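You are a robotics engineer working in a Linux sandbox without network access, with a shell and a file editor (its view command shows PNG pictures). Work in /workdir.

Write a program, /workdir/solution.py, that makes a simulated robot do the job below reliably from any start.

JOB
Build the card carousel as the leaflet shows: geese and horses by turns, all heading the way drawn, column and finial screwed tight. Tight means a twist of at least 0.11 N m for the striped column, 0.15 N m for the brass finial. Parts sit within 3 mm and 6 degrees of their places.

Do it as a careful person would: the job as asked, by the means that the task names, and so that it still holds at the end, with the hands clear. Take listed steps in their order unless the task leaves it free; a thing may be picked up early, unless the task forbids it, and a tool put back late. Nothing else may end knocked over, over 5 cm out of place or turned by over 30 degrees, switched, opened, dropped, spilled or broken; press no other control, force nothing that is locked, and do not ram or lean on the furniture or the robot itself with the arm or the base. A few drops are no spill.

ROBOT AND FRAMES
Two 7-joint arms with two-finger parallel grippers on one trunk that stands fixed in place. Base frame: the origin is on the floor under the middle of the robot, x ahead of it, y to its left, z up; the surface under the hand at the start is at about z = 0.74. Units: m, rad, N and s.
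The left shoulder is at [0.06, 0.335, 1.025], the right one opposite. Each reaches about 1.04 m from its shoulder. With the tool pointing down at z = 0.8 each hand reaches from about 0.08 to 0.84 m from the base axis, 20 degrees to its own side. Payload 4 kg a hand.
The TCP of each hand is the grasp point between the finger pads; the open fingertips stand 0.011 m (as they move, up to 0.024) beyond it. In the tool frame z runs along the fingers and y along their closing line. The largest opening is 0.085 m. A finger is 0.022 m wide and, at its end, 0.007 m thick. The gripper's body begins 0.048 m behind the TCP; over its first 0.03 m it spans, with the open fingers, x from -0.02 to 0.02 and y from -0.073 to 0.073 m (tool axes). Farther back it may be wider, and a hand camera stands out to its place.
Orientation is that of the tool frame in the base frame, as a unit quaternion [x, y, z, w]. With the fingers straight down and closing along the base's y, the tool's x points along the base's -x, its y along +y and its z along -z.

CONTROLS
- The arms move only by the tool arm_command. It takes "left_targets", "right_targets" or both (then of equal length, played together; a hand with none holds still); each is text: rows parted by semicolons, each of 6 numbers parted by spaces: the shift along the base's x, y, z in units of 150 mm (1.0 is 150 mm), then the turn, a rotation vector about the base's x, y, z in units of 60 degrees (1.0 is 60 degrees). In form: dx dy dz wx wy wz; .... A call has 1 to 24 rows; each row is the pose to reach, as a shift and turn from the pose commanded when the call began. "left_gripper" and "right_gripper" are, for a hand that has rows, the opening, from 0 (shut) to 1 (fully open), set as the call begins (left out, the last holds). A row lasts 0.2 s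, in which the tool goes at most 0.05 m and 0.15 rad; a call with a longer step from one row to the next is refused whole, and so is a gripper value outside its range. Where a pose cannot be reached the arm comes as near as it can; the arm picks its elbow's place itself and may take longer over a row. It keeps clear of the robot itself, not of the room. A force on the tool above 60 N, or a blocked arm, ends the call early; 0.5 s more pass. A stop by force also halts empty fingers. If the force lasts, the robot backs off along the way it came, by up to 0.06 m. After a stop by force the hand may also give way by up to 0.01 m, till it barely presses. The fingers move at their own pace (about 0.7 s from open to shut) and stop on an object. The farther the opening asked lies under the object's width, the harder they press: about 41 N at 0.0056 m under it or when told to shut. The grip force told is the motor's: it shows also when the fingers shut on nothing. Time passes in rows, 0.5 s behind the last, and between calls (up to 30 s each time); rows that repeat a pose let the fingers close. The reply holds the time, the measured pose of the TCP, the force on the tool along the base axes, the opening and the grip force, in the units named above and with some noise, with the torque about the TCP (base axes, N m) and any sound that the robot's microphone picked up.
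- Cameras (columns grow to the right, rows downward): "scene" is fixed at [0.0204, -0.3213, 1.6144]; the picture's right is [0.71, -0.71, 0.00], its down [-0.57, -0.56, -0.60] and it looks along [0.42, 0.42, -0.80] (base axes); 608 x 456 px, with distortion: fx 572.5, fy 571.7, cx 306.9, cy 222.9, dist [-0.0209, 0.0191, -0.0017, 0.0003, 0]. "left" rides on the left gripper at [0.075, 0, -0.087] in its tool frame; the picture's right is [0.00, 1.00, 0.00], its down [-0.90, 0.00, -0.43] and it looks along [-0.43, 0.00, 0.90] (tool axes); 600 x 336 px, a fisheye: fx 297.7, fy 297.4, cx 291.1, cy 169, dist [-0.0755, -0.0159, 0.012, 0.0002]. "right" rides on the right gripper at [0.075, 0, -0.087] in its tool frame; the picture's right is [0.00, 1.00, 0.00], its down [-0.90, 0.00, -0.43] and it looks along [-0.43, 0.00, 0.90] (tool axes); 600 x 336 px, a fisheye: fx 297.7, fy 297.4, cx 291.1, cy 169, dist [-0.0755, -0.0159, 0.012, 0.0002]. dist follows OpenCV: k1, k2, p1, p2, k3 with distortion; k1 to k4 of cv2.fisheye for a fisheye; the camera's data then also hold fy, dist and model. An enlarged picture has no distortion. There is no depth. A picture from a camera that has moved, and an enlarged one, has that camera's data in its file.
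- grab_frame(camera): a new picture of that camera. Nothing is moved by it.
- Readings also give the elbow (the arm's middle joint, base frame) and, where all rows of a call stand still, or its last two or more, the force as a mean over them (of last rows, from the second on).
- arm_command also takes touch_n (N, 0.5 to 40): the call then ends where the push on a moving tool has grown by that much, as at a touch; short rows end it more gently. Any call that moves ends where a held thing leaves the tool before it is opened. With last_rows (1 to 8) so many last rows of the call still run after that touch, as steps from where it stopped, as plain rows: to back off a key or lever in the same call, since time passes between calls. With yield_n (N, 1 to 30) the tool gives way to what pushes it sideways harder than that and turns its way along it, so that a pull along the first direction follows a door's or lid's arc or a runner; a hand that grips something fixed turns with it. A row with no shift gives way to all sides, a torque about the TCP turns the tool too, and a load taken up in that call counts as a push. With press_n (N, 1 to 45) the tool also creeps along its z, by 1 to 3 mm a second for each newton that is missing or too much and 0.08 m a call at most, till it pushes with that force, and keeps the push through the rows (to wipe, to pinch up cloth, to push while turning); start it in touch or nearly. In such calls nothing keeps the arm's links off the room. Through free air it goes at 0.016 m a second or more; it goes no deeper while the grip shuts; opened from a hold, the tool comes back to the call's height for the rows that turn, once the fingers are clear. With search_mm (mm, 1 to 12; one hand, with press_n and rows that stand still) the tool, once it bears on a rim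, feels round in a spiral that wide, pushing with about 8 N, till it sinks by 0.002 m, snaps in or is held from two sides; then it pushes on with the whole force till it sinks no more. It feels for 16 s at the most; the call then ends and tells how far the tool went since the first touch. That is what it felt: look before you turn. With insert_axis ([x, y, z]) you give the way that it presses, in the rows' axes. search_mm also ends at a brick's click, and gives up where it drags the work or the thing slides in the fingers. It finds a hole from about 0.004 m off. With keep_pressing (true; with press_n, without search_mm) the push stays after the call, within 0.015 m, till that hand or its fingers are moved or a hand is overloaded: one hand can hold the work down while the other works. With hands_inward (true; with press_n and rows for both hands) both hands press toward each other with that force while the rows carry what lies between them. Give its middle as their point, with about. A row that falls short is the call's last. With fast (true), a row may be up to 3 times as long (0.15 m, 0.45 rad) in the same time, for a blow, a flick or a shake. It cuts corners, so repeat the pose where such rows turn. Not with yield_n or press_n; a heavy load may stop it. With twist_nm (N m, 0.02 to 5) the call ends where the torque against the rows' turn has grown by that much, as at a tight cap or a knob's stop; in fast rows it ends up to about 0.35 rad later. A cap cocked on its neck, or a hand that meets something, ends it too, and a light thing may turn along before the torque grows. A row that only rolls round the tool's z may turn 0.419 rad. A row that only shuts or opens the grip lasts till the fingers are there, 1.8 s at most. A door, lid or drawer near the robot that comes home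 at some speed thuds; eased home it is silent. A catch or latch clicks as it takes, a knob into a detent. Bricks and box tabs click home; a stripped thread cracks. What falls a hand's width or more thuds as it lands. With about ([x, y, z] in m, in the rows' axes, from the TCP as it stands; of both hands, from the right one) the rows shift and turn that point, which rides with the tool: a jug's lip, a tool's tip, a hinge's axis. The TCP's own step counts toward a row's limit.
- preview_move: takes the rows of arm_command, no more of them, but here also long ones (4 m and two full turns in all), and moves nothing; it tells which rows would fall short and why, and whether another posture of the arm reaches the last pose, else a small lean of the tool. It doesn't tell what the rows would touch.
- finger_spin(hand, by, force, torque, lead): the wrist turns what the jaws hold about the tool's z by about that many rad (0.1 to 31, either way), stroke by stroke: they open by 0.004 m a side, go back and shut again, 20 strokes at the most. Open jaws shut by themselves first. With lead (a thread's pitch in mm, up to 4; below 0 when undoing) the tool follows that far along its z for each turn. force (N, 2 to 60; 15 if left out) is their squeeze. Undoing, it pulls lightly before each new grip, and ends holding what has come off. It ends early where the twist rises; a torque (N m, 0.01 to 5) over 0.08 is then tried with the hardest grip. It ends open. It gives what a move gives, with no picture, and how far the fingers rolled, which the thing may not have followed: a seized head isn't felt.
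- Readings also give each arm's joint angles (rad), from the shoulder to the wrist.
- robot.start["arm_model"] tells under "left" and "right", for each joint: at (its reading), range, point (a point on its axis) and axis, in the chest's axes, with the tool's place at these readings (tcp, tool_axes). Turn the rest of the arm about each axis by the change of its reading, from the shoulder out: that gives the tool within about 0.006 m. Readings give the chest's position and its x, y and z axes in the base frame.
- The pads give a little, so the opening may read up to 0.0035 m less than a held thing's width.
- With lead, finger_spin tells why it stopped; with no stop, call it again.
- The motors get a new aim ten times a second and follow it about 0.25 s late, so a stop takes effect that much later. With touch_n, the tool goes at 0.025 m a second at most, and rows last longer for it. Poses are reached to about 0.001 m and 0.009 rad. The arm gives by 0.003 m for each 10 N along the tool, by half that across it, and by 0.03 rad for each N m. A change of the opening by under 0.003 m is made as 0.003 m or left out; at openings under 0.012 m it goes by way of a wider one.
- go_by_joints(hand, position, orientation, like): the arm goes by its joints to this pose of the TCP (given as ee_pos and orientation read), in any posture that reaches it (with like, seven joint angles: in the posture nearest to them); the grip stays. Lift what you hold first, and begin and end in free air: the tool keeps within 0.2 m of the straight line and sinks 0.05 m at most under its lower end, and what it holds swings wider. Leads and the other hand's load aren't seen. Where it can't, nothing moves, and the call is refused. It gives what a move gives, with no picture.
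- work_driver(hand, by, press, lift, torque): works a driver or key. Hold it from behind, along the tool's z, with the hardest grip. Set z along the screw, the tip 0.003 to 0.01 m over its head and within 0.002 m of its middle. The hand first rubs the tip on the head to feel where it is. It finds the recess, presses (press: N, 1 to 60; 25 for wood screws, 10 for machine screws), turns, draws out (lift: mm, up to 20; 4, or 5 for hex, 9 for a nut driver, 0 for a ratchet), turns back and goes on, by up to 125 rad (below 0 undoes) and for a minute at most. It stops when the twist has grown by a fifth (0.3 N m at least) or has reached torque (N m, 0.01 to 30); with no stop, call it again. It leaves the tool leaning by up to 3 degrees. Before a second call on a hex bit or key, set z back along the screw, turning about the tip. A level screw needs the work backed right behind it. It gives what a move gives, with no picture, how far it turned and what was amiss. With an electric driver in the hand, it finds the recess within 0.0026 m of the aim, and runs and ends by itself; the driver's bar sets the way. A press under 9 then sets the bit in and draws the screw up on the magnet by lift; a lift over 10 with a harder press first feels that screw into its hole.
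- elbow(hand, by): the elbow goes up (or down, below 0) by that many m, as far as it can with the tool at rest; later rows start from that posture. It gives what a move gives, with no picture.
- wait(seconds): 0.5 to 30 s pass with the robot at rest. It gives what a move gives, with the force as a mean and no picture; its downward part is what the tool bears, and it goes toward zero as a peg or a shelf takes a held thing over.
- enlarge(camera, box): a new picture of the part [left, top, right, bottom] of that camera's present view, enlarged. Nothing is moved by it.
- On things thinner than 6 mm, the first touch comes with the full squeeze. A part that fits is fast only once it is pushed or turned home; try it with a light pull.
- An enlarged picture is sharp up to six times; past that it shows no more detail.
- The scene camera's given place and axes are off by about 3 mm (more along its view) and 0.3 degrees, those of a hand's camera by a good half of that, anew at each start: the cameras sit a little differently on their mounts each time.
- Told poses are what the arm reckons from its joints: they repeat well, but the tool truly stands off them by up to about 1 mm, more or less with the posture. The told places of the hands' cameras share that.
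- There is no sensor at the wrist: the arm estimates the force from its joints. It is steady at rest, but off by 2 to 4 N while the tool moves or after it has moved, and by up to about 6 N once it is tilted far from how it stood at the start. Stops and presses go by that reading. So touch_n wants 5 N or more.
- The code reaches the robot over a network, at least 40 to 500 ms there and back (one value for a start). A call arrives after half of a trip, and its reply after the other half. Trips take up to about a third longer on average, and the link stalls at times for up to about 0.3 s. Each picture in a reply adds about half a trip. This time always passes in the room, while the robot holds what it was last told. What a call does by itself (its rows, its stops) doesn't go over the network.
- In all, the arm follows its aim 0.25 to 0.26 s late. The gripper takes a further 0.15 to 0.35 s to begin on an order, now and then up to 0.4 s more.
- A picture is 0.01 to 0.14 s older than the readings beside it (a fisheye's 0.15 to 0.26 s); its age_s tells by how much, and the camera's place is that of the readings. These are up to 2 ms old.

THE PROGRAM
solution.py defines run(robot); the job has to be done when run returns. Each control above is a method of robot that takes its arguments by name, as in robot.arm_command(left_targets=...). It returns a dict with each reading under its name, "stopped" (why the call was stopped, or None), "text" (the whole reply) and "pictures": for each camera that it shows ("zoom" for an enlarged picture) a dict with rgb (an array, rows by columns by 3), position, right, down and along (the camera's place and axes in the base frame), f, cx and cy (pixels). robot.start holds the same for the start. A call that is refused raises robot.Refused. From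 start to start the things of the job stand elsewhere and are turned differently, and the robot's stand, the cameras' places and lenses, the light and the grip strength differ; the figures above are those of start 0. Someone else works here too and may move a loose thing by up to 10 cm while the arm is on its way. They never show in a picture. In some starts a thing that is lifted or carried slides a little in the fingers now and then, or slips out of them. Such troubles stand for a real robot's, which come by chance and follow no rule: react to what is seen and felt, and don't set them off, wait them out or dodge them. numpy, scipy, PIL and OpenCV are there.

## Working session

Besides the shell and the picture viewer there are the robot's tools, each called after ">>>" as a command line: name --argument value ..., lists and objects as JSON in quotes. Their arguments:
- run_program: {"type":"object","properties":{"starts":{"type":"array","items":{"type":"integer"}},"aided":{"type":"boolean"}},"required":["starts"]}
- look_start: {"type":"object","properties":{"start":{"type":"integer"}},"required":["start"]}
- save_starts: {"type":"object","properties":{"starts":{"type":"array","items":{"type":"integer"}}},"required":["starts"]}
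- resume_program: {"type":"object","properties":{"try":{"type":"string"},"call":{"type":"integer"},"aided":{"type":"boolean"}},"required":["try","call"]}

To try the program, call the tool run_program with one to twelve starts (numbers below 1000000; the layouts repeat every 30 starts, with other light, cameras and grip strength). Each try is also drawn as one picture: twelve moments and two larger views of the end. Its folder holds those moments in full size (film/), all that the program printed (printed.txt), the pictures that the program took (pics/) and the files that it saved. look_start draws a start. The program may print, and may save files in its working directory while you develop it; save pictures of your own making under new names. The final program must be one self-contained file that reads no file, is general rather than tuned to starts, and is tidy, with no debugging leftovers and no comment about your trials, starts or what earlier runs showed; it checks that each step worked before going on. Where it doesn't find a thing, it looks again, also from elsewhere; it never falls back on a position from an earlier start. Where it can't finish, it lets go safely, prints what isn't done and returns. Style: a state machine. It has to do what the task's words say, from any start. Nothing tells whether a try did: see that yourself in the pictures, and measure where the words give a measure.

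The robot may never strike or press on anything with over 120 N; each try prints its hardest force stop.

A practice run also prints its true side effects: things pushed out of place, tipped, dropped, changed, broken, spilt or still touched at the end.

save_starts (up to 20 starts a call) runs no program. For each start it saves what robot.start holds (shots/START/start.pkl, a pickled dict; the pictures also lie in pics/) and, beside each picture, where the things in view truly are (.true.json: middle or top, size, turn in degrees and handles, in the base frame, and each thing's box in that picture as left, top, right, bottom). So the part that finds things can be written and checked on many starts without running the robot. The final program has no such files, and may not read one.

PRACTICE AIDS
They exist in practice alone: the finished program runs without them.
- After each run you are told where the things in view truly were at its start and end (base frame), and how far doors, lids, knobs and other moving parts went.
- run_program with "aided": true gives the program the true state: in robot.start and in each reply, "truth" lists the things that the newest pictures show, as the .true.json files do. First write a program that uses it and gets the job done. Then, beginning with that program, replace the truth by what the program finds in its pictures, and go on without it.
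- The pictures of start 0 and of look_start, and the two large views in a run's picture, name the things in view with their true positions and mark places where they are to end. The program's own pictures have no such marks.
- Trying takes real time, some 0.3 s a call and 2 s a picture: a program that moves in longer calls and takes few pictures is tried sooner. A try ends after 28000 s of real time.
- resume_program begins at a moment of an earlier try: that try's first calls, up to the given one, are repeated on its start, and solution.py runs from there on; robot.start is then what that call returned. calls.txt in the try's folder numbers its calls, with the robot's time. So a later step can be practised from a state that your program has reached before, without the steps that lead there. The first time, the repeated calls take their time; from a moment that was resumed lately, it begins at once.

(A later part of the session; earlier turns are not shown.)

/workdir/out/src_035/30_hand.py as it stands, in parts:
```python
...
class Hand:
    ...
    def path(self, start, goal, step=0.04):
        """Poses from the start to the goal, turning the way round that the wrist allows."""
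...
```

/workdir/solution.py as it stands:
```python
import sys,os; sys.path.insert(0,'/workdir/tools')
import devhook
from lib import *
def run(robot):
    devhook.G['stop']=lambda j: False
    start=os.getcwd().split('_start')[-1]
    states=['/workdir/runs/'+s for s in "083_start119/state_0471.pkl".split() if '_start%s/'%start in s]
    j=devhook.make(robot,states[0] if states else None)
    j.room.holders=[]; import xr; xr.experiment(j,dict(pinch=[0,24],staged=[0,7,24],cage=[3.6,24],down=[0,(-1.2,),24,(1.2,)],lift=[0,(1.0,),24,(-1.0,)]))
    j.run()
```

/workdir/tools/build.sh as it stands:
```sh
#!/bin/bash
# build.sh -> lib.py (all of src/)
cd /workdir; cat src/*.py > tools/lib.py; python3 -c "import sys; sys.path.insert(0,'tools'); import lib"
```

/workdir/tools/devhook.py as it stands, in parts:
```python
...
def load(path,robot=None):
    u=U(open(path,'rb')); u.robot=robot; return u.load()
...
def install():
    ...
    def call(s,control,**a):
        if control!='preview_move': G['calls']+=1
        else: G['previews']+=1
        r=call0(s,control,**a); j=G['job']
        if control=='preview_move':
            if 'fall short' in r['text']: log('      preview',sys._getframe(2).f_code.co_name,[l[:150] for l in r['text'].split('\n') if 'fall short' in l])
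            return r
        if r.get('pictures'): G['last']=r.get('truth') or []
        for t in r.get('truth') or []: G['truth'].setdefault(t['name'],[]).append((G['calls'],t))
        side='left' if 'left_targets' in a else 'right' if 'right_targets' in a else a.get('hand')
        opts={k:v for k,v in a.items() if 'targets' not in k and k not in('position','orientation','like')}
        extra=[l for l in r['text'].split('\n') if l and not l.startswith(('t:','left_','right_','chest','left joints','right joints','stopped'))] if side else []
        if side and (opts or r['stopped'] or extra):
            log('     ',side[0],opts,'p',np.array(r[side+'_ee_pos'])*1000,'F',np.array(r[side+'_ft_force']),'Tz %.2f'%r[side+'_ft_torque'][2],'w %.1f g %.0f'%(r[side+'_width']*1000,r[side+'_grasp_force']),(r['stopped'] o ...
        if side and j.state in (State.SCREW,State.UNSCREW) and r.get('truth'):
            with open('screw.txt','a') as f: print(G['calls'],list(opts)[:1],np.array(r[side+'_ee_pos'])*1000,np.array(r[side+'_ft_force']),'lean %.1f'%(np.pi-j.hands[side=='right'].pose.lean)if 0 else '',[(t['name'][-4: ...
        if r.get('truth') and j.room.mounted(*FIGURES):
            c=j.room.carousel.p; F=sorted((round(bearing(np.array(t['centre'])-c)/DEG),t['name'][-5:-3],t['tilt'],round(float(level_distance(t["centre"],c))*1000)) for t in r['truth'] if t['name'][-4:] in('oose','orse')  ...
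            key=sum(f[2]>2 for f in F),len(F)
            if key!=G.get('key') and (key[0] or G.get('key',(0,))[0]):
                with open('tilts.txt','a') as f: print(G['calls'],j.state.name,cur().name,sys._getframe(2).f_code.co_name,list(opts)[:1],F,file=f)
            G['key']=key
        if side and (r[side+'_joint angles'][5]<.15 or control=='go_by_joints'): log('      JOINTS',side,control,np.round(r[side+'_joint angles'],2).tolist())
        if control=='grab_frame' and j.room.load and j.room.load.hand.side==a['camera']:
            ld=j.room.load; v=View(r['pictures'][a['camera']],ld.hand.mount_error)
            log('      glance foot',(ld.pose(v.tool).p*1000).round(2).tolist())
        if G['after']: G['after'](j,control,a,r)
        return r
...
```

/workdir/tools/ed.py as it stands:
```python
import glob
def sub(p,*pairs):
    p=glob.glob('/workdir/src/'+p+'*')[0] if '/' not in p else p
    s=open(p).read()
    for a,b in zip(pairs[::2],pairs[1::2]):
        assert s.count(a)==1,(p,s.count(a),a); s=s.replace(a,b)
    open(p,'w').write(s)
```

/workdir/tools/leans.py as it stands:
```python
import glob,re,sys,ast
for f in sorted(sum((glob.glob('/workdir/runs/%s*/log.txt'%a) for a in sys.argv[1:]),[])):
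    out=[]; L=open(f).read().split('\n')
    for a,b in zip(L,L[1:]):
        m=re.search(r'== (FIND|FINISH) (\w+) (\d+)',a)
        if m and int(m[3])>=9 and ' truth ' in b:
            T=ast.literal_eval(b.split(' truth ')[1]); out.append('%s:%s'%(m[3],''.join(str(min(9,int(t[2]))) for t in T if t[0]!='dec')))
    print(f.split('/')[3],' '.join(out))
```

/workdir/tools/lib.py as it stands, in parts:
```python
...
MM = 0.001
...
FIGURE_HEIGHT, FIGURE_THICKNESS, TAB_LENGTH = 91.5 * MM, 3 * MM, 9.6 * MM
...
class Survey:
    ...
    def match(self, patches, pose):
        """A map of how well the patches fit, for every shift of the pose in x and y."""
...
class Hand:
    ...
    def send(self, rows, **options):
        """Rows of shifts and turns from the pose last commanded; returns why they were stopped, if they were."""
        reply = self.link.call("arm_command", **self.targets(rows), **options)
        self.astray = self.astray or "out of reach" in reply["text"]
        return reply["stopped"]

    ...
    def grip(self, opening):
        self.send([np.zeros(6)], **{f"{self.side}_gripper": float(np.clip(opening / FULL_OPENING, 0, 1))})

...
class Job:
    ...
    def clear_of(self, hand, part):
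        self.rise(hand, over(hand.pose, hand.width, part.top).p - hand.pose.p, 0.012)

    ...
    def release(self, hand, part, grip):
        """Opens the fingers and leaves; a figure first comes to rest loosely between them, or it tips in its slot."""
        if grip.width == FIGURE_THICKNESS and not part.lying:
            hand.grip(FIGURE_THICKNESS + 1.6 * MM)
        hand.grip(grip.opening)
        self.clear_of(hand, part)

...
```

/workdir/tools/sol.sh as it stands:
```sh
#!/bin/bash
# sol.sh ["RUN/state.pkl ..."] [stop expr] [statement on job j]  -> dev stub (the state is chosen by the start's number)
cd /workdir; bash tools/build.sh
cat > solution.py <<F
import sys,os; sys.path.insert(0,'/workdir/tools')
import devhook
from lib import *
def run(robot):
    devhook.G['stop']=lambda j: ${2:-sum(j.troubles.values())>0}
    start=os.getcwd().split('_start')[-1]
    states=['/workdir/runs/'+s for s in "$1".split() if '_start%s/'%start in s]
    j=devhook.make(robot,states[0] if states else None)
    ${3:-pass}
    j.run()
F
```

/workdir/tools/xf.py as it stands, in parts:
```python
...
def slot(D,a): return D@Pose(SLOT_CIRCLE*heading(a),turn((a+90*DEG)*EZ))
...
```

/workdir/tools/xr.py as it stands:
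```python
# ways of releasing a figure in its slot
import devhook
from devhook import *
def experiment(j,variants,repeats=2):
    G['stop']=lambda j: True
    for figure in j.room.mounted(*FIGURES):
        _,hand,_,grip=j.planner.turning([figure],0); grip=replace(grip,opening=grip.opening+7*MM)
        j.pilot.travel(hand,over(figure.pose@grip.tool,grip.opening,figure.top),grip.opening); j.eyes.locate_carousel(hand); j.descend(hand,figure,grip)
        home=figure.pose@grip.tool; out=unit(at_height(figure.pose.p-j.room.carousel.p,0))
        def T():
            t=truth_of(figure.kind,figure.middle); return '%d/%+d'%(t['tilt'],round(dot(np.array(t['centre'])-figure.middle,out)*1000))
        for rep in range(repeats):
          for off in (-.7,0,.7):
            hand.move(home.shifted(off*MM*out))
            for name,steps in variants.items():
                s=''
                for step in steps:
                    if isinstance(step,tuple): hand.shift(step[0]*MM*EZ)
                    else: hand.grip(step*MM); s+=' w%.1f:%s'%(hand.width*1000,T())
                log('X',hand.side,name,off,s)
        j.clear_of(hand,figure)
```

>>> resume_program --try "083_start119" --call 471 --aided true

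```text
start 119: the program ran to its end; ended at 1049 s after 210 calls; force stops 0; side effects: none; picture: runs/085_start119/film.png
truly, at the start (base frame, m): carousel base middle [0.447, -0.073, 0.78], turned -88.0 degrees; plastic washer middle [0.277, 0.056, 0.759], turned -88.0 degrees; carousel deck middle [0.303, 0.177, 0.762], turned -88.0 degrees; carousel goose middle [0.427, -0.229, 0.801], turned -88.0 degrees; carousel horse middle [0.429, -0.304, 0.801], turned -88.0 degrees; carousel goose middle [0.512, -0.376, 0.801], turned -88.0 degrees; carousel horse middle [0.507, -0.226, 0.801], turned -88.0 degrees; carousel goose middle [0.509, -0.301, 0.801], turned -88.0 degrees; carousel horse middle [0.432, -0.379, 0.801], turned -88.0 degrees; striped canopy middle [0.477, 0.182, 0.773], turned 91.0 degrees; pennant flag middle [0.32, -0.33, 0.777], turned -88.0 degrees; striped column middle [0.482, 0.063, 0.814], turned -88.0 degrees; brass finial middle [0.365, -0.23, 0.762], turned 119.0 degrees; carousel project board middle [0.392, -0.075, 0.751], turned -88.0 degrees; carousel leaflet middle [0.719, -0.168, 0.873], turned -86.0 degrees
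truly, at the end (base frame, m): carousel base middle [0.448, -0.072, 0.78], turned -96.0 degrees; carousel deck middle [0.448, -0.072, 0.786], turned -15.0 degrees; carousel goose middle [0.397, -0.086, 0.824], turned -75.0 degrees; carousel horse middle [0.429, -0.304, 0.801], turned -88.0 degrees; carousel goose middle [0.486, -0.348, 0.756], turned -73.0 degrees; carousel horse middle [0.507, -0.226, 0.801], turned -88.0 degrees; carousel goose middle [0.462, -0.022, 0.824], turned 165.0 degrees; carousel horse middle [0.432, -0.379, 0.801], turned -88.0 degrees; striped canopy middle [0.477, 0.182, 0.773], turned 91.0 degrees; pennant flag middle [0.32, -0.331, 0.777], turned -88.0 degrees; striped column middle [0.448, -0.072, 0.865], turned 146.0 degrees; brass finial middle [0.365, -0.23, 0.762], turned 119.0 degrees; carousel project board middle [0.392, -0.075, 0.751], turned -88.0 degrees; carousel leaflet middle [0.719, -0.168, 0.873], turned -86.0 degrees
```

```bash
cd /workdir && grep " X " runs/085_start119/log.txt | cut -d' ' -f4- | sort -k2,2 -s
```

```text
right cage -0.7  w4.1:0/+0 w24.0:0/+0
right cage 0  w4.1:0/+0 w24.0:0/+0
right cage 0.7  w4.1:0/+0 w24.0:0/+0
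right cage -0.7  w4.1:0/+0 w24.0:0/+0
right cage 0  w4.1:0/+0 w24.0:0/+0
right cage 0.7  w4.1:0/+0 w24.0:0/+0
right cage -0.7  w4.1:0/+1 w24.0:0/+1
right cage 0  w4.1:0/+1 w24.0:0/+1
right cage 0.7  w2.7:0/+1 w24.0:0/+1
right cage -0.7  w4.1:0/+1 w24.0:0/+1
right cage 0  w4.1:0/+1 w24.0:0/+1
right cage 0.7  w2.7:0/+1 w24.0:0/+1
right down -0.7  w2.7:0/+0 w24.0:0/+0
right down 0  w2.7:0/+0 w24.0:0/+0
right down 0.7  w2.7:0/+0 w24.0:0/+0
right down -0.7  w2.7:0/+0 w24.0:0/+0
right down 0  w2.7:0/+0 w24.0:0/+0
right down 0.7  w2.7:0/+0 w24.0:0/+0
right down -0.7  w2.7:0/+1 w24.0:0/+1
right down 0  w2.7:0/+1 w24.0:0/+1
right down 0.7  w2.7:0/+1 w24.0:0/+1
right down -0.7  w2.7:0/+1 w24.0:0/+1
right down 0  w2.7:0/+1 w24.0:0/+1
right down 0.7  w2.7:0/+1 w24.0:0/+1
right lift -0.7  w2.7:0/+0 w24.0:0/+0
right lift 0  w2.7:0/+0 w24.0:0/+0
right lift 0.7  w2.7:0/+0 w24.0:0/+0
right lift -0.7  w2.7:0/+0 w24.0:0/+0
right lift 0  w2.7:0/+0 w24.0:0/+0
right lift 0.7  w2.7:0/+0 w24.0:0/+0
right lift -0.7  w2.7:0/+1 w24.0:0/+1
right lift 0  w2.7:0/+1 w24.0:0/+1
right lift 0.7  w2.7:0/+1 w24.0:0/+1
right lift -0.7  w3.2:0/+1 w24.0:0/+1
right lift 0  w2.7:0/+1 w24.0:0/+1
right lift 0.7  w2.7:0/+1 w24.0:0/+1
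right pinch -0.7  w2.7:0/+0 w24.0:0/+0
right pinch 0  w2.7:0/+0 w24.0:0/+0
right pinch 0.7  w2.7:0/+0 w24.0:0/+0
right pinch -0.7  w2.7:0/+0 w24.0:0/+0
right pinch 0  w2.7:0/+0 w24.0:0/+0
right pinch 0.7  w2.7:0/+0 w24.0:0/+0
right pinch -0.7  w2.7:0/+1 w24.0:0/+1
right pinch 0  w2.7:0/+1 w24.0:0/+1
right pinch 0.7  w2.7:0/+1 w24.0:0/+1
right pinch -0.7  w2.7:0/+1 w24.0:0/+1
right pinch 0  w2.7:0/+1 w24.0:0/+1
right pinch 0.7  w2.7:0/+1 w24.0:0/+1
right staged -0.7  w2.7:0/+0 w5.9:0/+0 w24.0:0/+0
right staged 0  w2.7:0/+0 w5.9:0/+0 w24.0:0/+0
right staged 0.7  w2.7:0/+0 w5.9:0/+0 w24.0:0/+0
right staged -0.7  w2.7:0/+0 w5.9:0/+0 w24.0:0/+0
right staged 0  w2.7:0/+0 w5.9:0/+0 w24.0:0/+0
right staged 0.7  w2.7:0/+0 w5.9:0/+0 w24.0:0/+0
right staged -0.7  w2.7:0/+1 w5.9:0/+1 w24.0:0/+1
right staged 0  w2.7:0/+1 w5.9:0/+1 w24.0:0/+1
right staged 0.7  w2.7:0/+1 w6.5:0/+1 w24.3:0/+1
right staged -0.7  w2.7:0/+1 w5.9:0/+1 w24.0:0/+1
right staged 0  w2.7:0/+1 w5.9:0/+1 w24.0:0/+1
right staged 0.7  w2.7:0/+1 w6.5:0/+1 w24.3:0/+1
```

```bash
cd /workdir && python - <<'E'
import sys; sys.path.insert(0,'tools')
from ed import sub
sub('/workdir/tools/xr.py',"(-.7,0,.7)","(-1.5,0,1.5)","""                s=''
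""","""                d=(2*rep-1)*15.5-off; hand.send([np.append(k*d*MM*out,np.zeros(3)) for k in (.6,.8,1,1,.5,0)]); s=T()
""")
E
bash tools/sol.sh "083_start119/state_0471.pkl" "False" "j.room.holders=[]; import xr; xr.experiment(j,dict(pinch=[0,24],staged=[0,7,24],cage=[4.6,24],twice=[0,7,0,24],lift=[0,(1.0,),24,(-1.0,)]))"
```

```text
(no output)
```

>>> resume_program --try "083_start119" --call 471 --aided true

```text
start 119: the program ran to its end; ended at 1185 s after 270 calls; force stops 0; side effects: none; picture: runs/086_start119/film.png
truly, at the start (base frame, m): carousel base middle [0.447, -0.073, 0.78], turned -88.0 degrees; plastic washer middle [0.277, 0.056, 0.759], turned -88.0 degrees; carousel deck middle [0.303, 0.177, 0.762], turned -88.0 degrees; carousel goose middle [0.427, -0.229, 0.801], turned -88.0 degrees; carousel horse middle [0.429, -0.304, 0.801], turned -88.0 degrees; carousel goose middle [0.512, -0.376, 0.801], turned -88.0 degrees; carousel horse middle [0.507, -0.226, 0.801], turned -88.0 degrees; carousel goose middle [0.509, -0.301, 0.801], turned -88.0 degrees; carousel horse middle [0.432, -0.379, 0.801], turned -88.0 degrees; striped canopy middle [0.477, 0.182, 0.773], turned 91.0 degrees; pennant flag middle [0.32, -0.33, 0.777], turned -88.0 degrees; striped column middle [0.482, 0.063, 0.814], turned -88.0 degrees; brass finial middle [0.365, -0.23, 0.762], turned 119.0 degrees; carousel project board middle [0.392, -0.075, 0.751], turned -88.0 degrees; carousel leaflet middle [0.719, -0.168, 0.873], turned -86.0 degrees
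truly, at the end (base frame, m): carousel base middle [0.45, -0.073, 0.78], turned -96.0 degrees; carousel deck middle [0.449, -0.072, 0.786], turned -15.0 degrees; carousel goose middle [0.401, -0.085, 0.824], turned -75.0 degrees; carousel horse middle [0.429, -0.304, 0.801], turned -88.0 degrees; carousel goose middle [0.486, -0.348, 0.756], turned -73.0 degrees; carousel horse middle [0.507, -0.226, 0.801], turned -88.0 degrees; carousel goose middle [0.462, -0.022, 0.824], turned 165.0 degrees; carousel horse middle [0.432, -0.379, 0.801], turned -88.0 degrees; striped canopy middle [0.477, 0.182, 0.773], turned 91.0 degrees; pennant flag middle [0.32, -0.331, 0.777], turned -88.0 degrees; striped column middle [0.45, -0.073, 0.865], turned 147.0 degrees; brass finial middle [0.365, -0.23, 0.762], turned 119.0 degrees; carousel project board middle [0.392, -0.075, 0.751], turned -88.0 degrees; carousel leaflet middle [0.719, -0.168, 0.873], turned -86.0 degrees
```

```bash
cd /workdir && grep " X " runs/086_start119/log.txt | cut -d' ' -f5- | sort -k1,1 -s
```

```text
cage -1.5 0/-1 w4.1:0/-1 w24.0:0/-1
cage 0 0/-1 w4.9:0/-1 w24.0:0/-1
cage 1.5 0/-1 w4.1:0/-1 w24.0:0/-1
cage -1.5 0/-1 w4.1:0/-1 w24.0:0/-1
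cage 0 0/-1 w4.1:0/-1 w24.0:0/-1
cage 1.5 0/-1 w4.1:0/-1 w24.0:0/-1
cage -1.5 0/+0 w4.9:0/+0 w24.0:0/+0
cage 0 0/+0 w4.1:0/+0 w24.0:0/+0
cage 1.5 0/+0 w4.1:0/+0 w24.0:0/+0
cage -1.5 0/+0 w4.1:0/+0 w24.0:0/+0
cage 0 0/+0 w4.1:0/+0 w24.0:0/+0
cage 1.5 0/+0 w4.1:0/+0 w24.0:0/+0
lift -1.5 0/-1 w2.7:0/-1 w24.0:0/-1
lift 0 0/-1 w2.7:0/-1 w24.0:0/-1
lift 1.5 0/-1 w2.7:0/-1 w24.0:0/-1
lift -1.5 0/-1 w2.7:0/-1 w24.0:0/-1
lift 0 0/-1 w2.7:0/-1 w24.0:0/-1
lift 1.5 0/-1 w2.7:0/-1 w24.0:0/-1
lift -1.5 0/+0 w2.7:0/+0 w24.0:0/+0
lift 0 0/+0 w3.2:0/+0 w24.0:0/+0
lift 1.5 0/+0 w2.7:0/+0 w24.0:0/+0
lift -1.5 0/+0 w2.7:0/+0 w24.0:0/+0
lift 0 0/+0 w2.7:0/+0 w24.0:0/+0
lift 1.5 0/+0 w2.7:0/+0 w24.0:0/+0
pinch -1.5 0/-1 w2.7:0/-1 w24.0:0/-1
pinch 0 0/-1 w2.7:0/-1 w24.0:0/-1
pinch 1.5 0/-1 w2.7:0/-1 w24.0:0/-1
pinch -1.5 0/-1 w2.7:0/-1 w24.0:0/-1
pinch 0 0/-1 w2.7:0/-1 w24.0:0/-1
pinch 1.5 0/-1 w2.7:0/-1 w24.0:0/-1
pinch -1.5 0/+0 w2.7:0/+0 w24.0:0/+0
pinch 0 0/+0 w3.2:0/+0 w24.0:0/+0
pinch 1.5 0/+0 w2.7:0/+0 w24.0:0/+0
pinch -1.5 0/+0 w2.7:0/+0 w24.0:0/+0
pinch 0 0/+0 w2.7:0/+0 w24.0:0/+0
pinch 1.5 0/+0 w2.7:0/+0 w24.0:0/+0
staged -1.5 0/-1 w2.7:0/-1 w5.9:0/-1 w24.0:0/-1
staged 0 0/-1 w2.7:0/-1 w6.5:0/-1 w24.3:0/-1
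staged 1.5 0/-1 w2.7:0/-1 w5.9:0/-1 w24.0:0/-1
staged -1.5 0/-1 w2.7:0/-1 w5.9:0/-1 w24.0:0/-1
staged 0 0/-1 w2.7:0/-1 w5.9:0/-1 w24.0:0/-1
staged 1.5 0/-1 w2.7:0/-1 w5.9:0/-1 w24.0:0/-1
staged -1.5 0/+0 w2.7:0/+0 w6.5:0/+0 w24.3:0/+0
staged 0 0/+0 w3.2:0/+0 w5.9:0/+0 w24.0:0/+0
staged 1.5 0/+0 w2.7:0/+0 w5.9:0/+0 w24.0:0/+0
staged -1.5 0/+0 w2.7:0/+0 w5.9:0/+0 w24.0:0/+0
staged 0 0/+0 w2.7:0/+0 w5.9:0/+0 w24.0:0/+0
staged 1.5 0/+0 w2.7:0/+0 w5.9:0/+0 w24.0:0/+0
twice -1.5 0/-1 w2.7:0/-1 w5.9:0/-1 w2.7:0/-1 w24.0:0/-1
twice 0 0/-1 w2.7:0/-1 w5.9:0/-1 w2.7:0/-1 w24.0:0/-1
twice 1.5 0/-1 w2.7:0/-1 w6.7:0/-1 w2.7:0/-1 w24.0:0/-1
twice -1.5 0/-1 w2.7:0/-1 w5.9:0/-1 w2.7:0/-1 w24.0:0/-1
twice 0 0/-1 w2.7:0/-1 w5.9:0/-1 w2.7:0/-1 w24.0:0/-1
twice 1.5 0/-1 w2.7:0/-1 w5.9:0/-1 w2.7:0/-1 w24.0:0/-1
twice -1.5 0/+0 w3.2:0/+0 w6.5:0/+0 w2.7:0/+0 w24.0:0/+0
twice 0 0/+0 w3.2:0/+0 w5.9:0/+0 w3.2:0/+0 w24.0:0/+0
twice 1.5 0/+0 w2.7:0/+0 w5.9:0/+0 w2.7:0/+0 w24.0:0/+0
twice -1.5 0/+0 w2.7:0/+0 w6.7:0/+0 w2.7:0/+0 w24.0:0/+0
twice 0 0/+0 w2.7:0/+0 w5.9:0/+0 w2.7:0/+0 w24.0:0/+0
twice 1.5 0/+0 w2.7:0/+0 w6.5:0/+0 w2.7:0/+0 w24.0:0/+0
```

```bash
cd /workdir && python - <<'E'
import re,ast
for run in ('085','086'):
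    ev=[(int(l.split()[0]),ast.literal_eval(l[l.index('[(') :])) for l in open('runs/%s_start119/tilts.txt'%run)]
    def at(c):
        s=[e for e in ev if e[0]<=c]; return s[-1][1] if s else []
    prev=None; R={}
    X=[re.match(r'\[(\d+) .*X \w+ (\w+) (\S+)',l) for l in open('runs/%s_start119/log.txt'%run) if ' X ' in l]
    for i,m in enumerate(X):
        c=int(m[1]); prev=prev if i%30 else c-3; w=i//30
        f=lambda c:''.join(('.' if t[2]<=2 else 'i' if t[3]<52 else 'o') for t in at(c) if (t[0]<0)==(w==0))
        R.setdefault(m[2],[]).append('%4s:%s'%(m[3],''.join(f(k) for k in range(prev+(run=='086'),c+1)))); prev=c
    print(run)
    for k,v in R.items(): print('%7s'%k,' '.join(v))
E
```

```text
085
  pinch -0.7:iiii    0:....  0.7:.... -0.7:....    0:....  0.7:.... -0.7:....    0:....  0.7:.... -0.7:....    0:....  0.7:....
 staged -0.7:iiii    0:....  0.7:.... -0.7:....    0:....  0.7:.... -0.7:....    0:....  0.7:.... -0.7:....    0:....  0.7:....
   cage -0.7:iii    0:...  0.7:... -0.7:...    0:...  0.7:... -0.7:...    0:...  0.7:... -0.7:...    0:...  0.7:...
   down -0.7:iii..    0:.....  0.7:..... -0.7:.....    0:.....  0.7:..... -0.7:.....    0:.....  0.7:..i.. -0.7:.....    0:.....  0.7:.....
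   lift -0.7:.....    0:.....  0.7:..... -0.7:.....    0:.....  0.7:..... -0.7:.....    0:.....  0.7:..... -0.7:.....    0:.....  0.7:.....
086
  pinch -1.5:iii    0:iiii  1.5:iiii -1.5:ii..    0:....  1.5:.... -1.5:...    0:....  1.5:.... -1.5:....    0:....  1.5:....
 staged -1.5:iiii    0:iiii  1.5:iiii -1.5:....    0:....  1.5:.... -1.5:....    0:....  1.5:.... -1.5:....    0:....  1.5:....
   cage -1.5:iii    0:iii  1.5:iii -1.5:...    0:...  1.5:... -1.5:...    0:...  1.5:... -1.5:...    0:...  1.5:...
  twice -1.5:iiiii    0:iiiii  1.5:iiiii -1.5:.....    0:.....  1.5:..... -1.5:.....    0:.....  1.5:..... -1.5:.....    0:.....  1.5:.....
   lift -1.5:iiiii    0:iiiii  1.5:i..ii -1.5:.....    0:.....  1.5:..... -1.5:.....    0:.....  1.5:..... -1.5:.....    0:.....  1.5:.....
```

```bash
cd /workdir && grep "touch_n" runs/085_start119/log.txt | cut -c1-100; python - <<'E'
import re,ast
for run in ('085','086'):
    ev=[(int(l.split()[0]),ast.literal_eval(l[l.index('[(') :])) for l in open('runs/%s_start119/tilts.txt'%run)]
    def at(c):
        s=[e for e in ev if e[0]<=c]; return s[-1][1] if s else []
    prev=None; R={}
    X=[re.match(r'\[(\d+) .*X \w+ (\w+) (\S+)',l) for l in open('runs/%s_start119/log.txt'%run) if ' X ' in l]
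    for i,m in enumerate(X):
        c=int(m[1]); prev=prev if i%30 else c-3; w=i//30
        f=lambda c:''.join(('.' if t[2]<=2 else 'i' if t[3]<52 else 'o') for t in at(c) if (t[0]<0)==(w==1))
        R.setdefault(m[2],[]).append('%4s:%s'%(m[3],''.join(f(k) for k in range(prev+(run=='086'),c+1)))); prev=c
    print(run)
    for k,v in R.items(): print('%7s'%k,' '.join(v))
E
```

```text
[477 10s]       r {'touch_n': 10} p [466.9 -23.1 875.5] F [ 0.2 -1.7 -1.8] Tz -0.19 w 24.0 g 0   
[580 290s]       r {'touch_n': 10} p [400.3 -88.7 876.4] F [ 0.5 -2.3 -1. ] Tz 0.15 w 24.0 g 0   
085
  pinch -0.7:....    0:....  0.7:.... -0.7:...i    0:....  0.7:.... -0.7:....    0:....  0.7:ii.i -0.7:....    0:....  0.7:...i
 staged -0.7:....    0:....  0.7:.... -0.7:i...    0:....  0.7:.... -0.7:....    0:....  0.7:i..o -0.7:...i    0:...i  0.7:i..i
   cage -0.7:..o    0:...  0.7:... -0.7:...    0:...  0.7:... -0.7:...    0:...  0.7:o.. -0.7:i.i    0:i..  0.7:i..
   down -0.7:o....    0:...oo  0.7:..... -0.7:.....    0:...oo  0.7:..... -0.7:...ii    0:...ii  0.7:..... -0.7:i..ii    0:.....  0.7:.....
   lift -0.7:.....    0:o....  0.7:..... -0.7:.....    0:o....  0.7:..... -0.7:i....    0:i..ii  0.7:..... -0.7:i....    0:.....  0.7:.....
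086
  pinch -1.5:...    0:...o  1.5:...o -1.5:.o.i    0:.o..  1.5:.o.o -1.5:i..    0:....  1.5:i..o -1.5:.o.i    0:.o..  1.5:ii..
 staged -1.5:....    0:...o  1.5:.... -1.5:i...    0:o..i  1.5:o... -1.5:....    0:....  1.5:...o -1.5:i...    0:o...  1.5:o...
   cage -1.5:...    0:...  1.5:i.. -1.5:o..    0:i..  1.5:o.. -1.5:...    0:...  1.5:... -1.5:o..    0:o..  1.5:o..
  twice -1.5:.....    0:....i  1.5:i.... -1.5:o...i    0:o....  1.5:o.... -1.5:.....    0:.....  1.5:....i -1.5:o....    0:o...i  1.5:o....
   lift -1.5:.....    0:i....  1.5:i.... -1.5:i....    0:o....  1.5:o.... -1.5:.....    0:...ii  1.5:i.... -1.5:o....    0:i..ii  1.5:o..ii
```

```bash
cd /workdir && sed -i "s/if r.get('pictures'): G\['last'\]=r.get('truth') or \[\]/if r.get('pictures') or r.get('truth'): G['last']=r.get('truth') or []/" tools/devhook.py; python tools/leans.py 04 05 06 07 082 | grep "1[12]:"; cat runs/081_start118/calls.txt | awk '{print $4}' | grep -v preview | uniq -c | awk '{printf "%s%s ",substr($2,1,2),$1}' | tail -c 1500
```

```text
046_start59 9:010000 10:000000 11:000000 12:000000
049_start62 9:000040 10:000040 10:000040 10:000040 10:000040 11:000040 12:000040
049_start63 9:000000 10:000000 11:000000 12:000000
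049_start64 9:000000 10:000000 11:000000 12:000000
049_start68 9:000000 10:000000 11:000000 12:000000
049_start74 9:004010 10:004000 11:904000 12:904000
049_start88 9:000001 10:000000 11:000000 12:000000
065_start130 9:000000 10:000000 11:000000 12:000000
065_start131 9:000000 10:000000 11:000000 12:000000
065_start132 9:004000 10:004000 11:000000 12:000000
065_start133 9:000000 10:000000 11:000000 12:000000
065_start137 9:000000 10:000000 11:000000 12:000000
065_start138 9:000000 10:000000 11:000000 12:000000
066_start139 9:000001 10:000000 11:000000 12:000000
066_start140 9:000000 10:000000 11:000000 12:000000
066_start141 9:000000 10:000000 11:000000 12:000000
066_start142 9:000000 10:000000 11:000000 12:000000
066_start143 9:000000 10:000000 11:040004 11:040004 12:040004
069_start125 9:000000 10:000000 11:000000 12:000000
069_start129 9:000000 10:000000 11:000000 11:000000 11:000000 11:000000 11:000000 11:000000 11:000000 11:000000 11:000000 11:000000 11:000000
069_start146 9:000100 10:000000 11:000000 12:000000
069_start147 9:400400 10:400400 10:400100 10:400000 10:400000 11:00010 11:00000
069_start174 9:000000 10:000000 11:000000 12:000000
071_start147 11:400000 12:400000
073_start147 9:000000 9:000000 10:000000 11:000000 11:000000 12:000000
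076_start104 11:000000 11:000000 11:000000
077_start104 11:000000 12:000000
082_start118 9:000000 10:000000 11:000000 12:000000
082_start119 9:000000 10:000000 11:000000 12:000000
082_start123 9:000000 9:000000 10:000000 11:000000 12:000000
082_start124 9:000000 10:000000 11:000000 11:000000 12:000000
ar4 gr1 ar1 gr1 ar1 gr1 ar1 gr1 ar2 gr1 ar1 gr1 ar1 gr1 ar1 gr1 ar1 go1 ar1 en1 ar1 en1 ar1 en1 ar1 en1 ar1 en1 ar1 en1 ar2 en1 ar1 en1 ar1 en1 ar1 en1 ar1 en1 ar1 en1 ar1 en1 ar2 en1 ar2 en1 ar5 en2 ar1 en1 gr1 ar1 gr1 ar1 gr1 ar5 en2 ar2 en1 ar2 en1 ar1 en1 ar2 en1 ar3 gr1 ar1 gr1 ar1 gr1 ar1 gr1 ar1 go1 ar2 gr1 ar1 gr1 ar1 gr1 ar1 gr1 ar2 en1 ar1 en1 ar2 en1 ar5 en2 ar3 en1 gr1 ar1 gr1 ar1 gr1 ar5 en2 ar2 en1 ar1 en1 ar1 en1 ar2 en1 ar7 en1 gr1 ar1 gr1 ar1 gr1 ar1 gr1 ar1 gr1 ar1 gr1 ar1 gr1 ar4 en1 ar1 en1 ar2 en1 ar5 en2 ar1 en1 gr1 ar1 gr1 ar1 gr1 ar5 en1 ar50 en2 ar2 en1 ar1 en1 ar2 en1 ar4 en1 ar6 en1 ar1 en1 gr1 ar1 gr1 ar1 gr1 ar5 en2 ar2 en1 ar2 en1 ar2 en1 ar1 en1 ar8 en1 ar1 en1 gr1 ar1 gr1 ar1 gr1 ar6 en2 ar2 en1 ar2 en1 ar2 en1 ar2 en1 ar8 en1 ar1 en1 gr1 ar1 gr1 ar1 gr1 ar4 en2 ar2 en1 ar5 en1 ar8 en2 ar2 en1 ar1 en1 ar2 en1 ar1 en1 ar6 en1 ar3 en1 gr1 ar1 gr1 ar1 gr1 ar4 en2 ar2 en1 ar1 en1 ar2 en1 ar1 en1 ar7 en1 ar3 en1 gr1 ar1 gr1 ar1 gr1 ar6 en2 ar4 en1 ar2 en1 ar6 en2 ar2 en1 ar1 go1 ar1 en1 ar2 en1 ar3 en1 ar7 en1 ar3 en1 gr1 ar1 gr1 ar1 gr1 ar1 gr1 ar1 gr1 ar4 en2 ar2 en1 ar1 en2 ar2 en1 ar1 en1 ar1 en1 ar2 en1 ar6 en2 ar2 en1 gr1 ar1 gr1 ar1 gr1 ar5 en2 ar2 en1 ar3 en1 ar1 en1 ar1 en1 ar6 en2 ar1 en1 gr1 ar1 gr1 ar1 gr1 ar5 en1 ar30 en1 ar1 go1 ar1 en1 ar1 en1 ar4 en1 ar2 en1 ar1 en1 ar1 en1 ar24 en2 ar2 en1 ar2 en1 ar1 en1 ar2 en1 ar7 en2 ar1 en1 gr1 ar1 gr1 ar1 gr1 ar1 gr1 ar1 gr1 ar5 en2 ar2 en1 ar1 en1 ar1 en1 ar1 en1 ar4 en1 ar2 en1 ar1 en1 ar1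 
```

View /workdir/runs/081_start118/film.png

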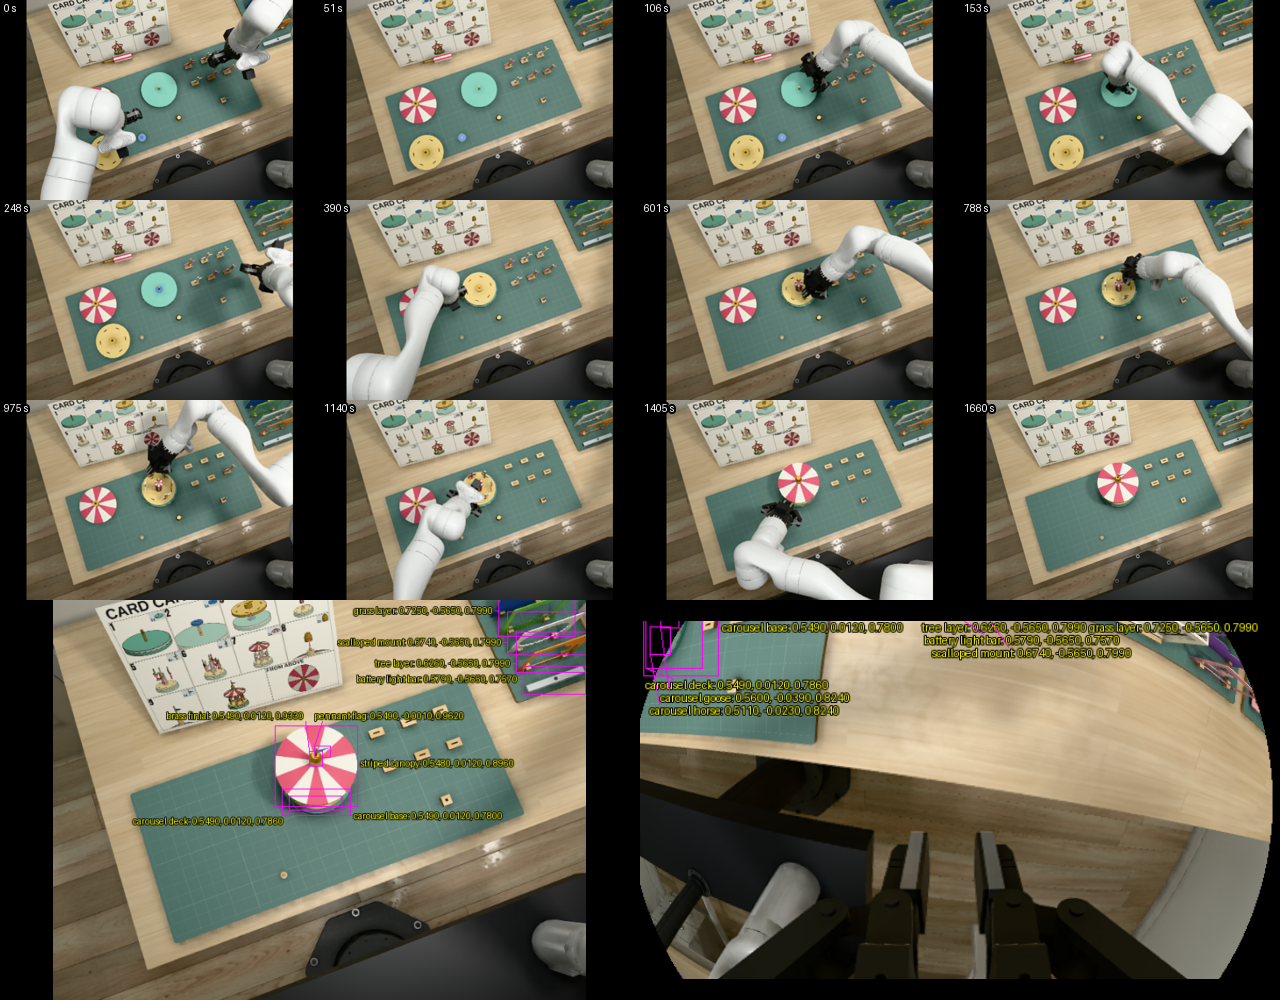

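```bash
cd /workdir && python - <<'E'
import sys; sys.path.insert(0,'tools')
from ed import sub
sub('50_job','''    def release(self, hand, part, grip):
        """Opens the fingers and leaves; a figure first comes to rest loosely between them, or it tips in its slot."""
        if grip.width == FIGURE_THICKNESS and not part.lying:
            hand.grip(FIGURE_THICKNESS + 1.6 * MM)
        hand.grip(grip.opening)
        self.clear_of(hand, part)

    def let_go(self):
        load, self.room.load = self.room.load, None
        self.release(load.hand, load.part, load.grip)
''','''    def let_go(self):
        load, self.room.load = self.room.load, None
        load.hand.grip(load.grip.opening)
        self.clear_of(load.hand, load.part)
''',
'''            self.release(hand, figure, grip)
''','''            else:
                hand.grip(grip.width + 1.3 * MM)  # loosely: out of a pinch it would spring over again
            hand.grip(grip.opening)
            self.clear_of(hand, figure)
''',
'''Leads one of these figures round by the angle and leaves it upright; returns whether one was in reach.''',
'''Leads one of these figures round by the angle, or only sets it upright; returns whether one was in reach.''')
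E
awk 'length>120' src/*.py
cat > tools/xg.py <<'E'
# forces the makeshift grips, one after the other
import devhook
from devhook import *
def force(j,queues):
    pick0=Job.pick
    def pick(s):
        kind=s.part.kind; q=queues.get(kind.name)
        if not (q and s.part.lying): return pick0(s)
        every,w=kind.lying_grips,q.pop(0)
        if w: kind.lying_grips=[g for g in every if abs(g.width*1000-w)<.5]
        try: return pick0(s)
        finally: kind.lying_grips=every; s.relays[s.step]=-1 if q else 0
    Job.pick=pick
E
bash tools/sol.sh "083_start119/state_0471.pkl" "sum(j.troubles.values())>6 or j.step==7" "j.room.holders=[(Pose([x,y,MAT_Z],j.room.mat.R),GOOSE.holder) for x,y in [(.427,-.229),(.433,-.303),(.512,-.376),(.509,-.225),(.509,-.301),(.441,-.375),(.321,-.319),(.281,.057)]]; import xg; xg.force(j,dict(goose=[14,21.2,35.1,0],horse=[0,29.8,43.8,0])); devhook.inject({119:[6]})"
```

```text
(no output)
```

>>> resume_program --try "083_start119" --call 471 --aided true

```text
start 119: the program ran to its end; ended at 1686 s after 572 calls; force stops 0; side effects: none; picture: runs/087_start119/film.png
truly, at the start (base frame, m): carousel base middle [0.447, -0.073, 0.78], turned -88.0 degrees; plastic washer middle [0.277, 0.056, 0.759], turned -88.0 degrees; carousel deck middle [0.303, 0.177, 0.762], turned -88.0 degrees; carousel goose middle [0.427, -0.229, 0.801], turned -88.0 degrees; carousel horse middle [0.429, -0.304, 0.801], turned -88.0 degrees; carousel goose middle [0.512, -0.376, 0.801], turned -88.0 degrees; carousel horse middle [0.507, -0.226, 0.801], turned -88.0 degrees; carousel goose middle [0.509, -0.301, 0.801], turned -88.0 degrees; carousel horse middle [0.432, -0.379, 0.801], turned -88.0 degrees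; striped canopy middle [0.477, 0.182, 0.773], turned 91.0 degrees; pennant flag middle [0.32, -0.33, 0.777], turned -88.0 degrees; striped column middle [0.482, 0.063, 0.814], turned -88.0 degrees; brass finial middle [0.365, -0.23, 0.762], turned 119.0 degrees; carousel project board middle [0.392, -0.075, 0.751], turned -88.0 degrees; carousel leaflet middle [0.719, -0.168, 0.873], turned -86.0 degrees
truly, at the end (base frame, m): carousel base middle [0.448, -0.072, 0.78], turned -96.0 degrees; carousel deck middle [0.448, -0.072, 0.786], turned 30.0 degrees; carousel goose middle [0.424, -0.114, 0.824], turned -30.0 degrees; carousel horse middle [0.429, -0.304, 0.801], turned -88.0 degrees; carousel goose middle [0.5, -0.072, 0.824], turned 90.0 degrees; carousel horse middle [0.396, -0.071, 0.824], turned -91.0 degrees; carousel goose middle [0.423, -0.027, 0.824], turned -150.0 degrees; carousel horse middle [0.432, -0.379, 0.801], turned -88.0 degrees; striped canopy middle [0.477, 0.182, 0.773], turned 91.0 degrees; pennant flag middle [0.32, -0.33, 0.777], turned -88.0 degrees; striped column middle [0.448, -0.072, 0.865], turned 146.0 degrees; brass finial middle [0.365, -0.23, 0.762], turned 119.0 degrees; carousel project board middle [0.392, -0.075, 0.751], turned -88.0 degrees; carousel leaflet middle [0.719, -0.168, 0.873], turned -86.0 degrees
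PICK: the fingers did not close on the goose
MOUNT: the right arm did not get through: the held thing left the tool (injected)
PICK: the fingers did not close on the horse
```

```bash
cd /workdir && grep "== \|TROUBLE\|plan \|DROP\|gripper': 0.0" runs/087_start119/log.txt | grep -v "== FIND\|== PICK" | cut -c1-130; cat runs/087_start119/tilts.txt | cut -c1-170
```

```text
[475 16s]    plan 6.88 w14 o22 right z [0.01, 0.01, -1.0] x [0.95, 0.3, 0.01]
[482 31s]       r {'right_gripper': 0.0} p [ 539.3 -331.7  773.6] F [ 0.5 -0.2 -0.4] Tz 0.10 w 14.0 g 26   
[483 35s] == RELAY goose 5 t=777 previews 7
[500 88s]    plan 5.16 w21 o29 left z [-0.01, 0.0, -1.0] x [-1.0, 0.0, 0.01]
[508 107s]       l {'left_gripper': 0.0} p [319.2 -78.8 773.1] F [-0.5  0.9  5. ] Tz 0.05 w 18.9 g 26   
[509 113s] == RELAY goose 5 t=844 previews 17
[526 164s]    plan 5.02 w35 o43 left z [-0.01, 0.01, -1.0] x [-1.0, 0.09, 0.01]
[534 187s]       l {'left_gripper': 0.0} p [287.8 -66.6 772.9] F [-0.2  3.8  3.5] Tz 0.00 w 6.7 g 26   
[534 187s] !! TROUBLE the fingers did not close on the goose
[534 187s] == RECOVER goose 5 t=900 previews 26
[536 195s] == SURVEY goose 5 t=905 previews 26
[565 297s]    plan 2.53 w7 o15 right z [0.08, -0.7, -0.71] x [0.1, -0.7, 0.71]
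[572 313s]       r {'right_gripper': 0.0} p [310.7 -33.1 774.6] F [ 0.  -2.2 -2. ] Tz 0.00 w 6.7 g 26   
[573 317s] == MOUNT goose 5 t=1017 previews 54
[590 367s] == MOUNT goose 5 t=1046 previews 58
[616 426s]    plan 1.67 w3 o17 right z [-0.55, 0.16, -0.82] x [0.81, -0.14, -0.57]
[622 436s]       r {'right_gripper': 0.0} p [ 441.5 -127.9  875.7] F [ 0.6 -0.8 -0.2] Tz -0.08 w 3.2 g 21   
[624 446s] == MOUNT goose 5 t=1110 previews 69
[638 483s] == CHECK goose 5 t=1136 previews 73
[643 496s] == STRAIGHTEN goose 5 t=1146 previews 77
[651 514s]       l {'left_gripper': 0.05058823529411764} p [ 486.  -107.6  876.3] F [-0.1  1.  -1.2] Tz 0.14 w 5.1 g 0   
[653 520s] == CHECK goose 5 t=1172 previews 80
[665 554s]    plan 0.64 w3 o17 right z [-0.02, 0.57, -0.82] x [0.03, -0.82, -0.57]
[670 562s]       r {'right_gripper': 0.0} p [ 508.5 -230.   853. ] F [-1.3 -1.6 -1.2] Tz 0.10 w 3.2 g 21   
[671 566s] == MOUNT horse 6 t=1222 previews 92
[673 577s] DROP horse [456.9 -66.4 948.9]
[676 582s]       r {'right_gripper': 0.0} p [ 397.1  -72.3 1058.3] F [-1.6 -1.3 -2.8] Tz 0.06 w 0.0 g 21   
[676 582s] !! TROUBLE the right arm did not get through: the held thing left the tool (injected)
[676 582s] == RECOVER horse 6 t=1234 previews 95
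[676 582s] == SURVEY horse 6 t=1234 previews 95
[708 689s]    plan 3.86 w7 o15 left z [0.19, 0.18, -0.96] x [-0.7, -0.66, -0.26]
[716 710s]       l {'left_gripper': 0.0} p [ 360.3 -143.3  775.2] F [-0.5  1.1 -0.8] Tz -0.02 w 6.7 g 26   
[717 713s] == RELAY horse 6 t=1354 previews 125
[731 754s]    plan 5.06 w30 o38 left z [-0.01, 0.0, -1.0] x [-1.0, 0.0, 0.01]
[740 774s]       l {'left_gripper': 0.0} p [320.7 -85.4 773.1] F [-0.9  1.9  3.9] Tz -0.04 w 3.5 g 22   
[740 774s] !! TROUBLE the fingers did not close on the horse
[740 774s] == RECOVER horse 6 t=1405 previews 134
[742 784s] == SURVEY horse 6 t=1409 previews 134
[773 895s]    plan 1.68 w44 o52 right z [-0.05, -0.11, -0.99] x [0.42, 0.9, -0.12]
[773 895s] == TURN_DECK horse 6 t=1520 previews 163
[779 907s]       r {'right_gripper': 0.0} p [400.6 -89.8 875.8] F [ 0.9 -1.4 -0.7] Tz 0.20 w 2.7 g 21   
[789 955s]    plan 5.48 w7 o15 left z [0.64, -0.3, -0.71] x [0.64, -0.3, 0.71]
[796 976s]       l {'left_gripper': 0.0} p [240.8 -73.7 773.7] F [-0.5  0.  -1. ] Tz 0.14 w 6.7 g 26   
[797 982s] == MOUNT horse 6 t=1584 previews 176
[818 1047s]    plan 1.05 w3 o17 right z [0.5, -0.28, -0.82] x [-0.71, 0.4, -0.57]
[825 1060s]       r {'right_gripper': 0.0} p [469.7 -22.5 875.8] F [-1.7 -0.7 -2.1] Tz 0.25 w 2.7 g 21   
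[826 1067s] == MOUNT horse 6 t=1647 previews 188
[842 1103s] == CHECK horse 6 t=1675 previews 192
472 FIND goose send [] [(-163, 'go', 4, 50), (79, 'go', 0, 52)]
588 MOUNT goose send ['touch_n'] [(-160, 'go', 5, 56), (78, 'go', 7, 47)]
590 MOUNT goose send [] [(-163, 'go', 0, 52), (78, 'go', 1, 52)]
610 MOUNT goose send ['right_gripper'] [(-162, 'go', 0, 54), (-104, 'go', 3, 56), (78, 'go', 0, 51)]
624 PICK goose send [] [(-163, 'go', 1, 53), (77, 'go', 4, 48)]
636 MOUNT goose send ['touch_n'] [(-163, 'go', 0, 53), (-46, 'go', 0, 52), (77, 'go', 4, 48)]
637 MOUNT goose send ['right_gripper'] [(-163, 'go', 0, 53), (-46, 'go', 4, 49), (77, 'go', 4, 48)]
651 STRAIGHTEN goose send ['left_gripper'] [(-163, 'go', 0, 52), (-44, 'go', 0, 52), (76, 'go', 4, 50)]
674 MOUNT horse send ['right_gripper'] [(-165, 'go', 3, 55), (-45, 'go', 0, 51), (77, 'go', 4, 49)]
779 TURN_DECK horse send ['right_gripper'] [(-163, 'go', 0, 52), (-45, 'go', 0, 52), (77, 'go', 4, 48)]
811 MOUNT horse send ['touch_n'] [(-119, 'go', 0, 52), (1, 'go', 0, 53), (61, 'ho', 0, 53), (121, 'go', 4, 49)]
826 PICK horse send [] [(-120, 'go', 4, 49), (0, 'go', 1, 53), (119, 'go', 4, 49)]
840 MOUNT horse send ['touch_n'] [(-180, 'ho', 0, 54), (-121, 'go', 4, 50), (-1, 'go', 0, 51), (121, 'go', 4, 49)]
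841 MOUNT horse send ['right_gripper'] [(-180, 'ho', 0, 54), (-121, 'go', 4, 50), (-1, 'go', 0, 52), (121, 'go', 1, 51)]
```

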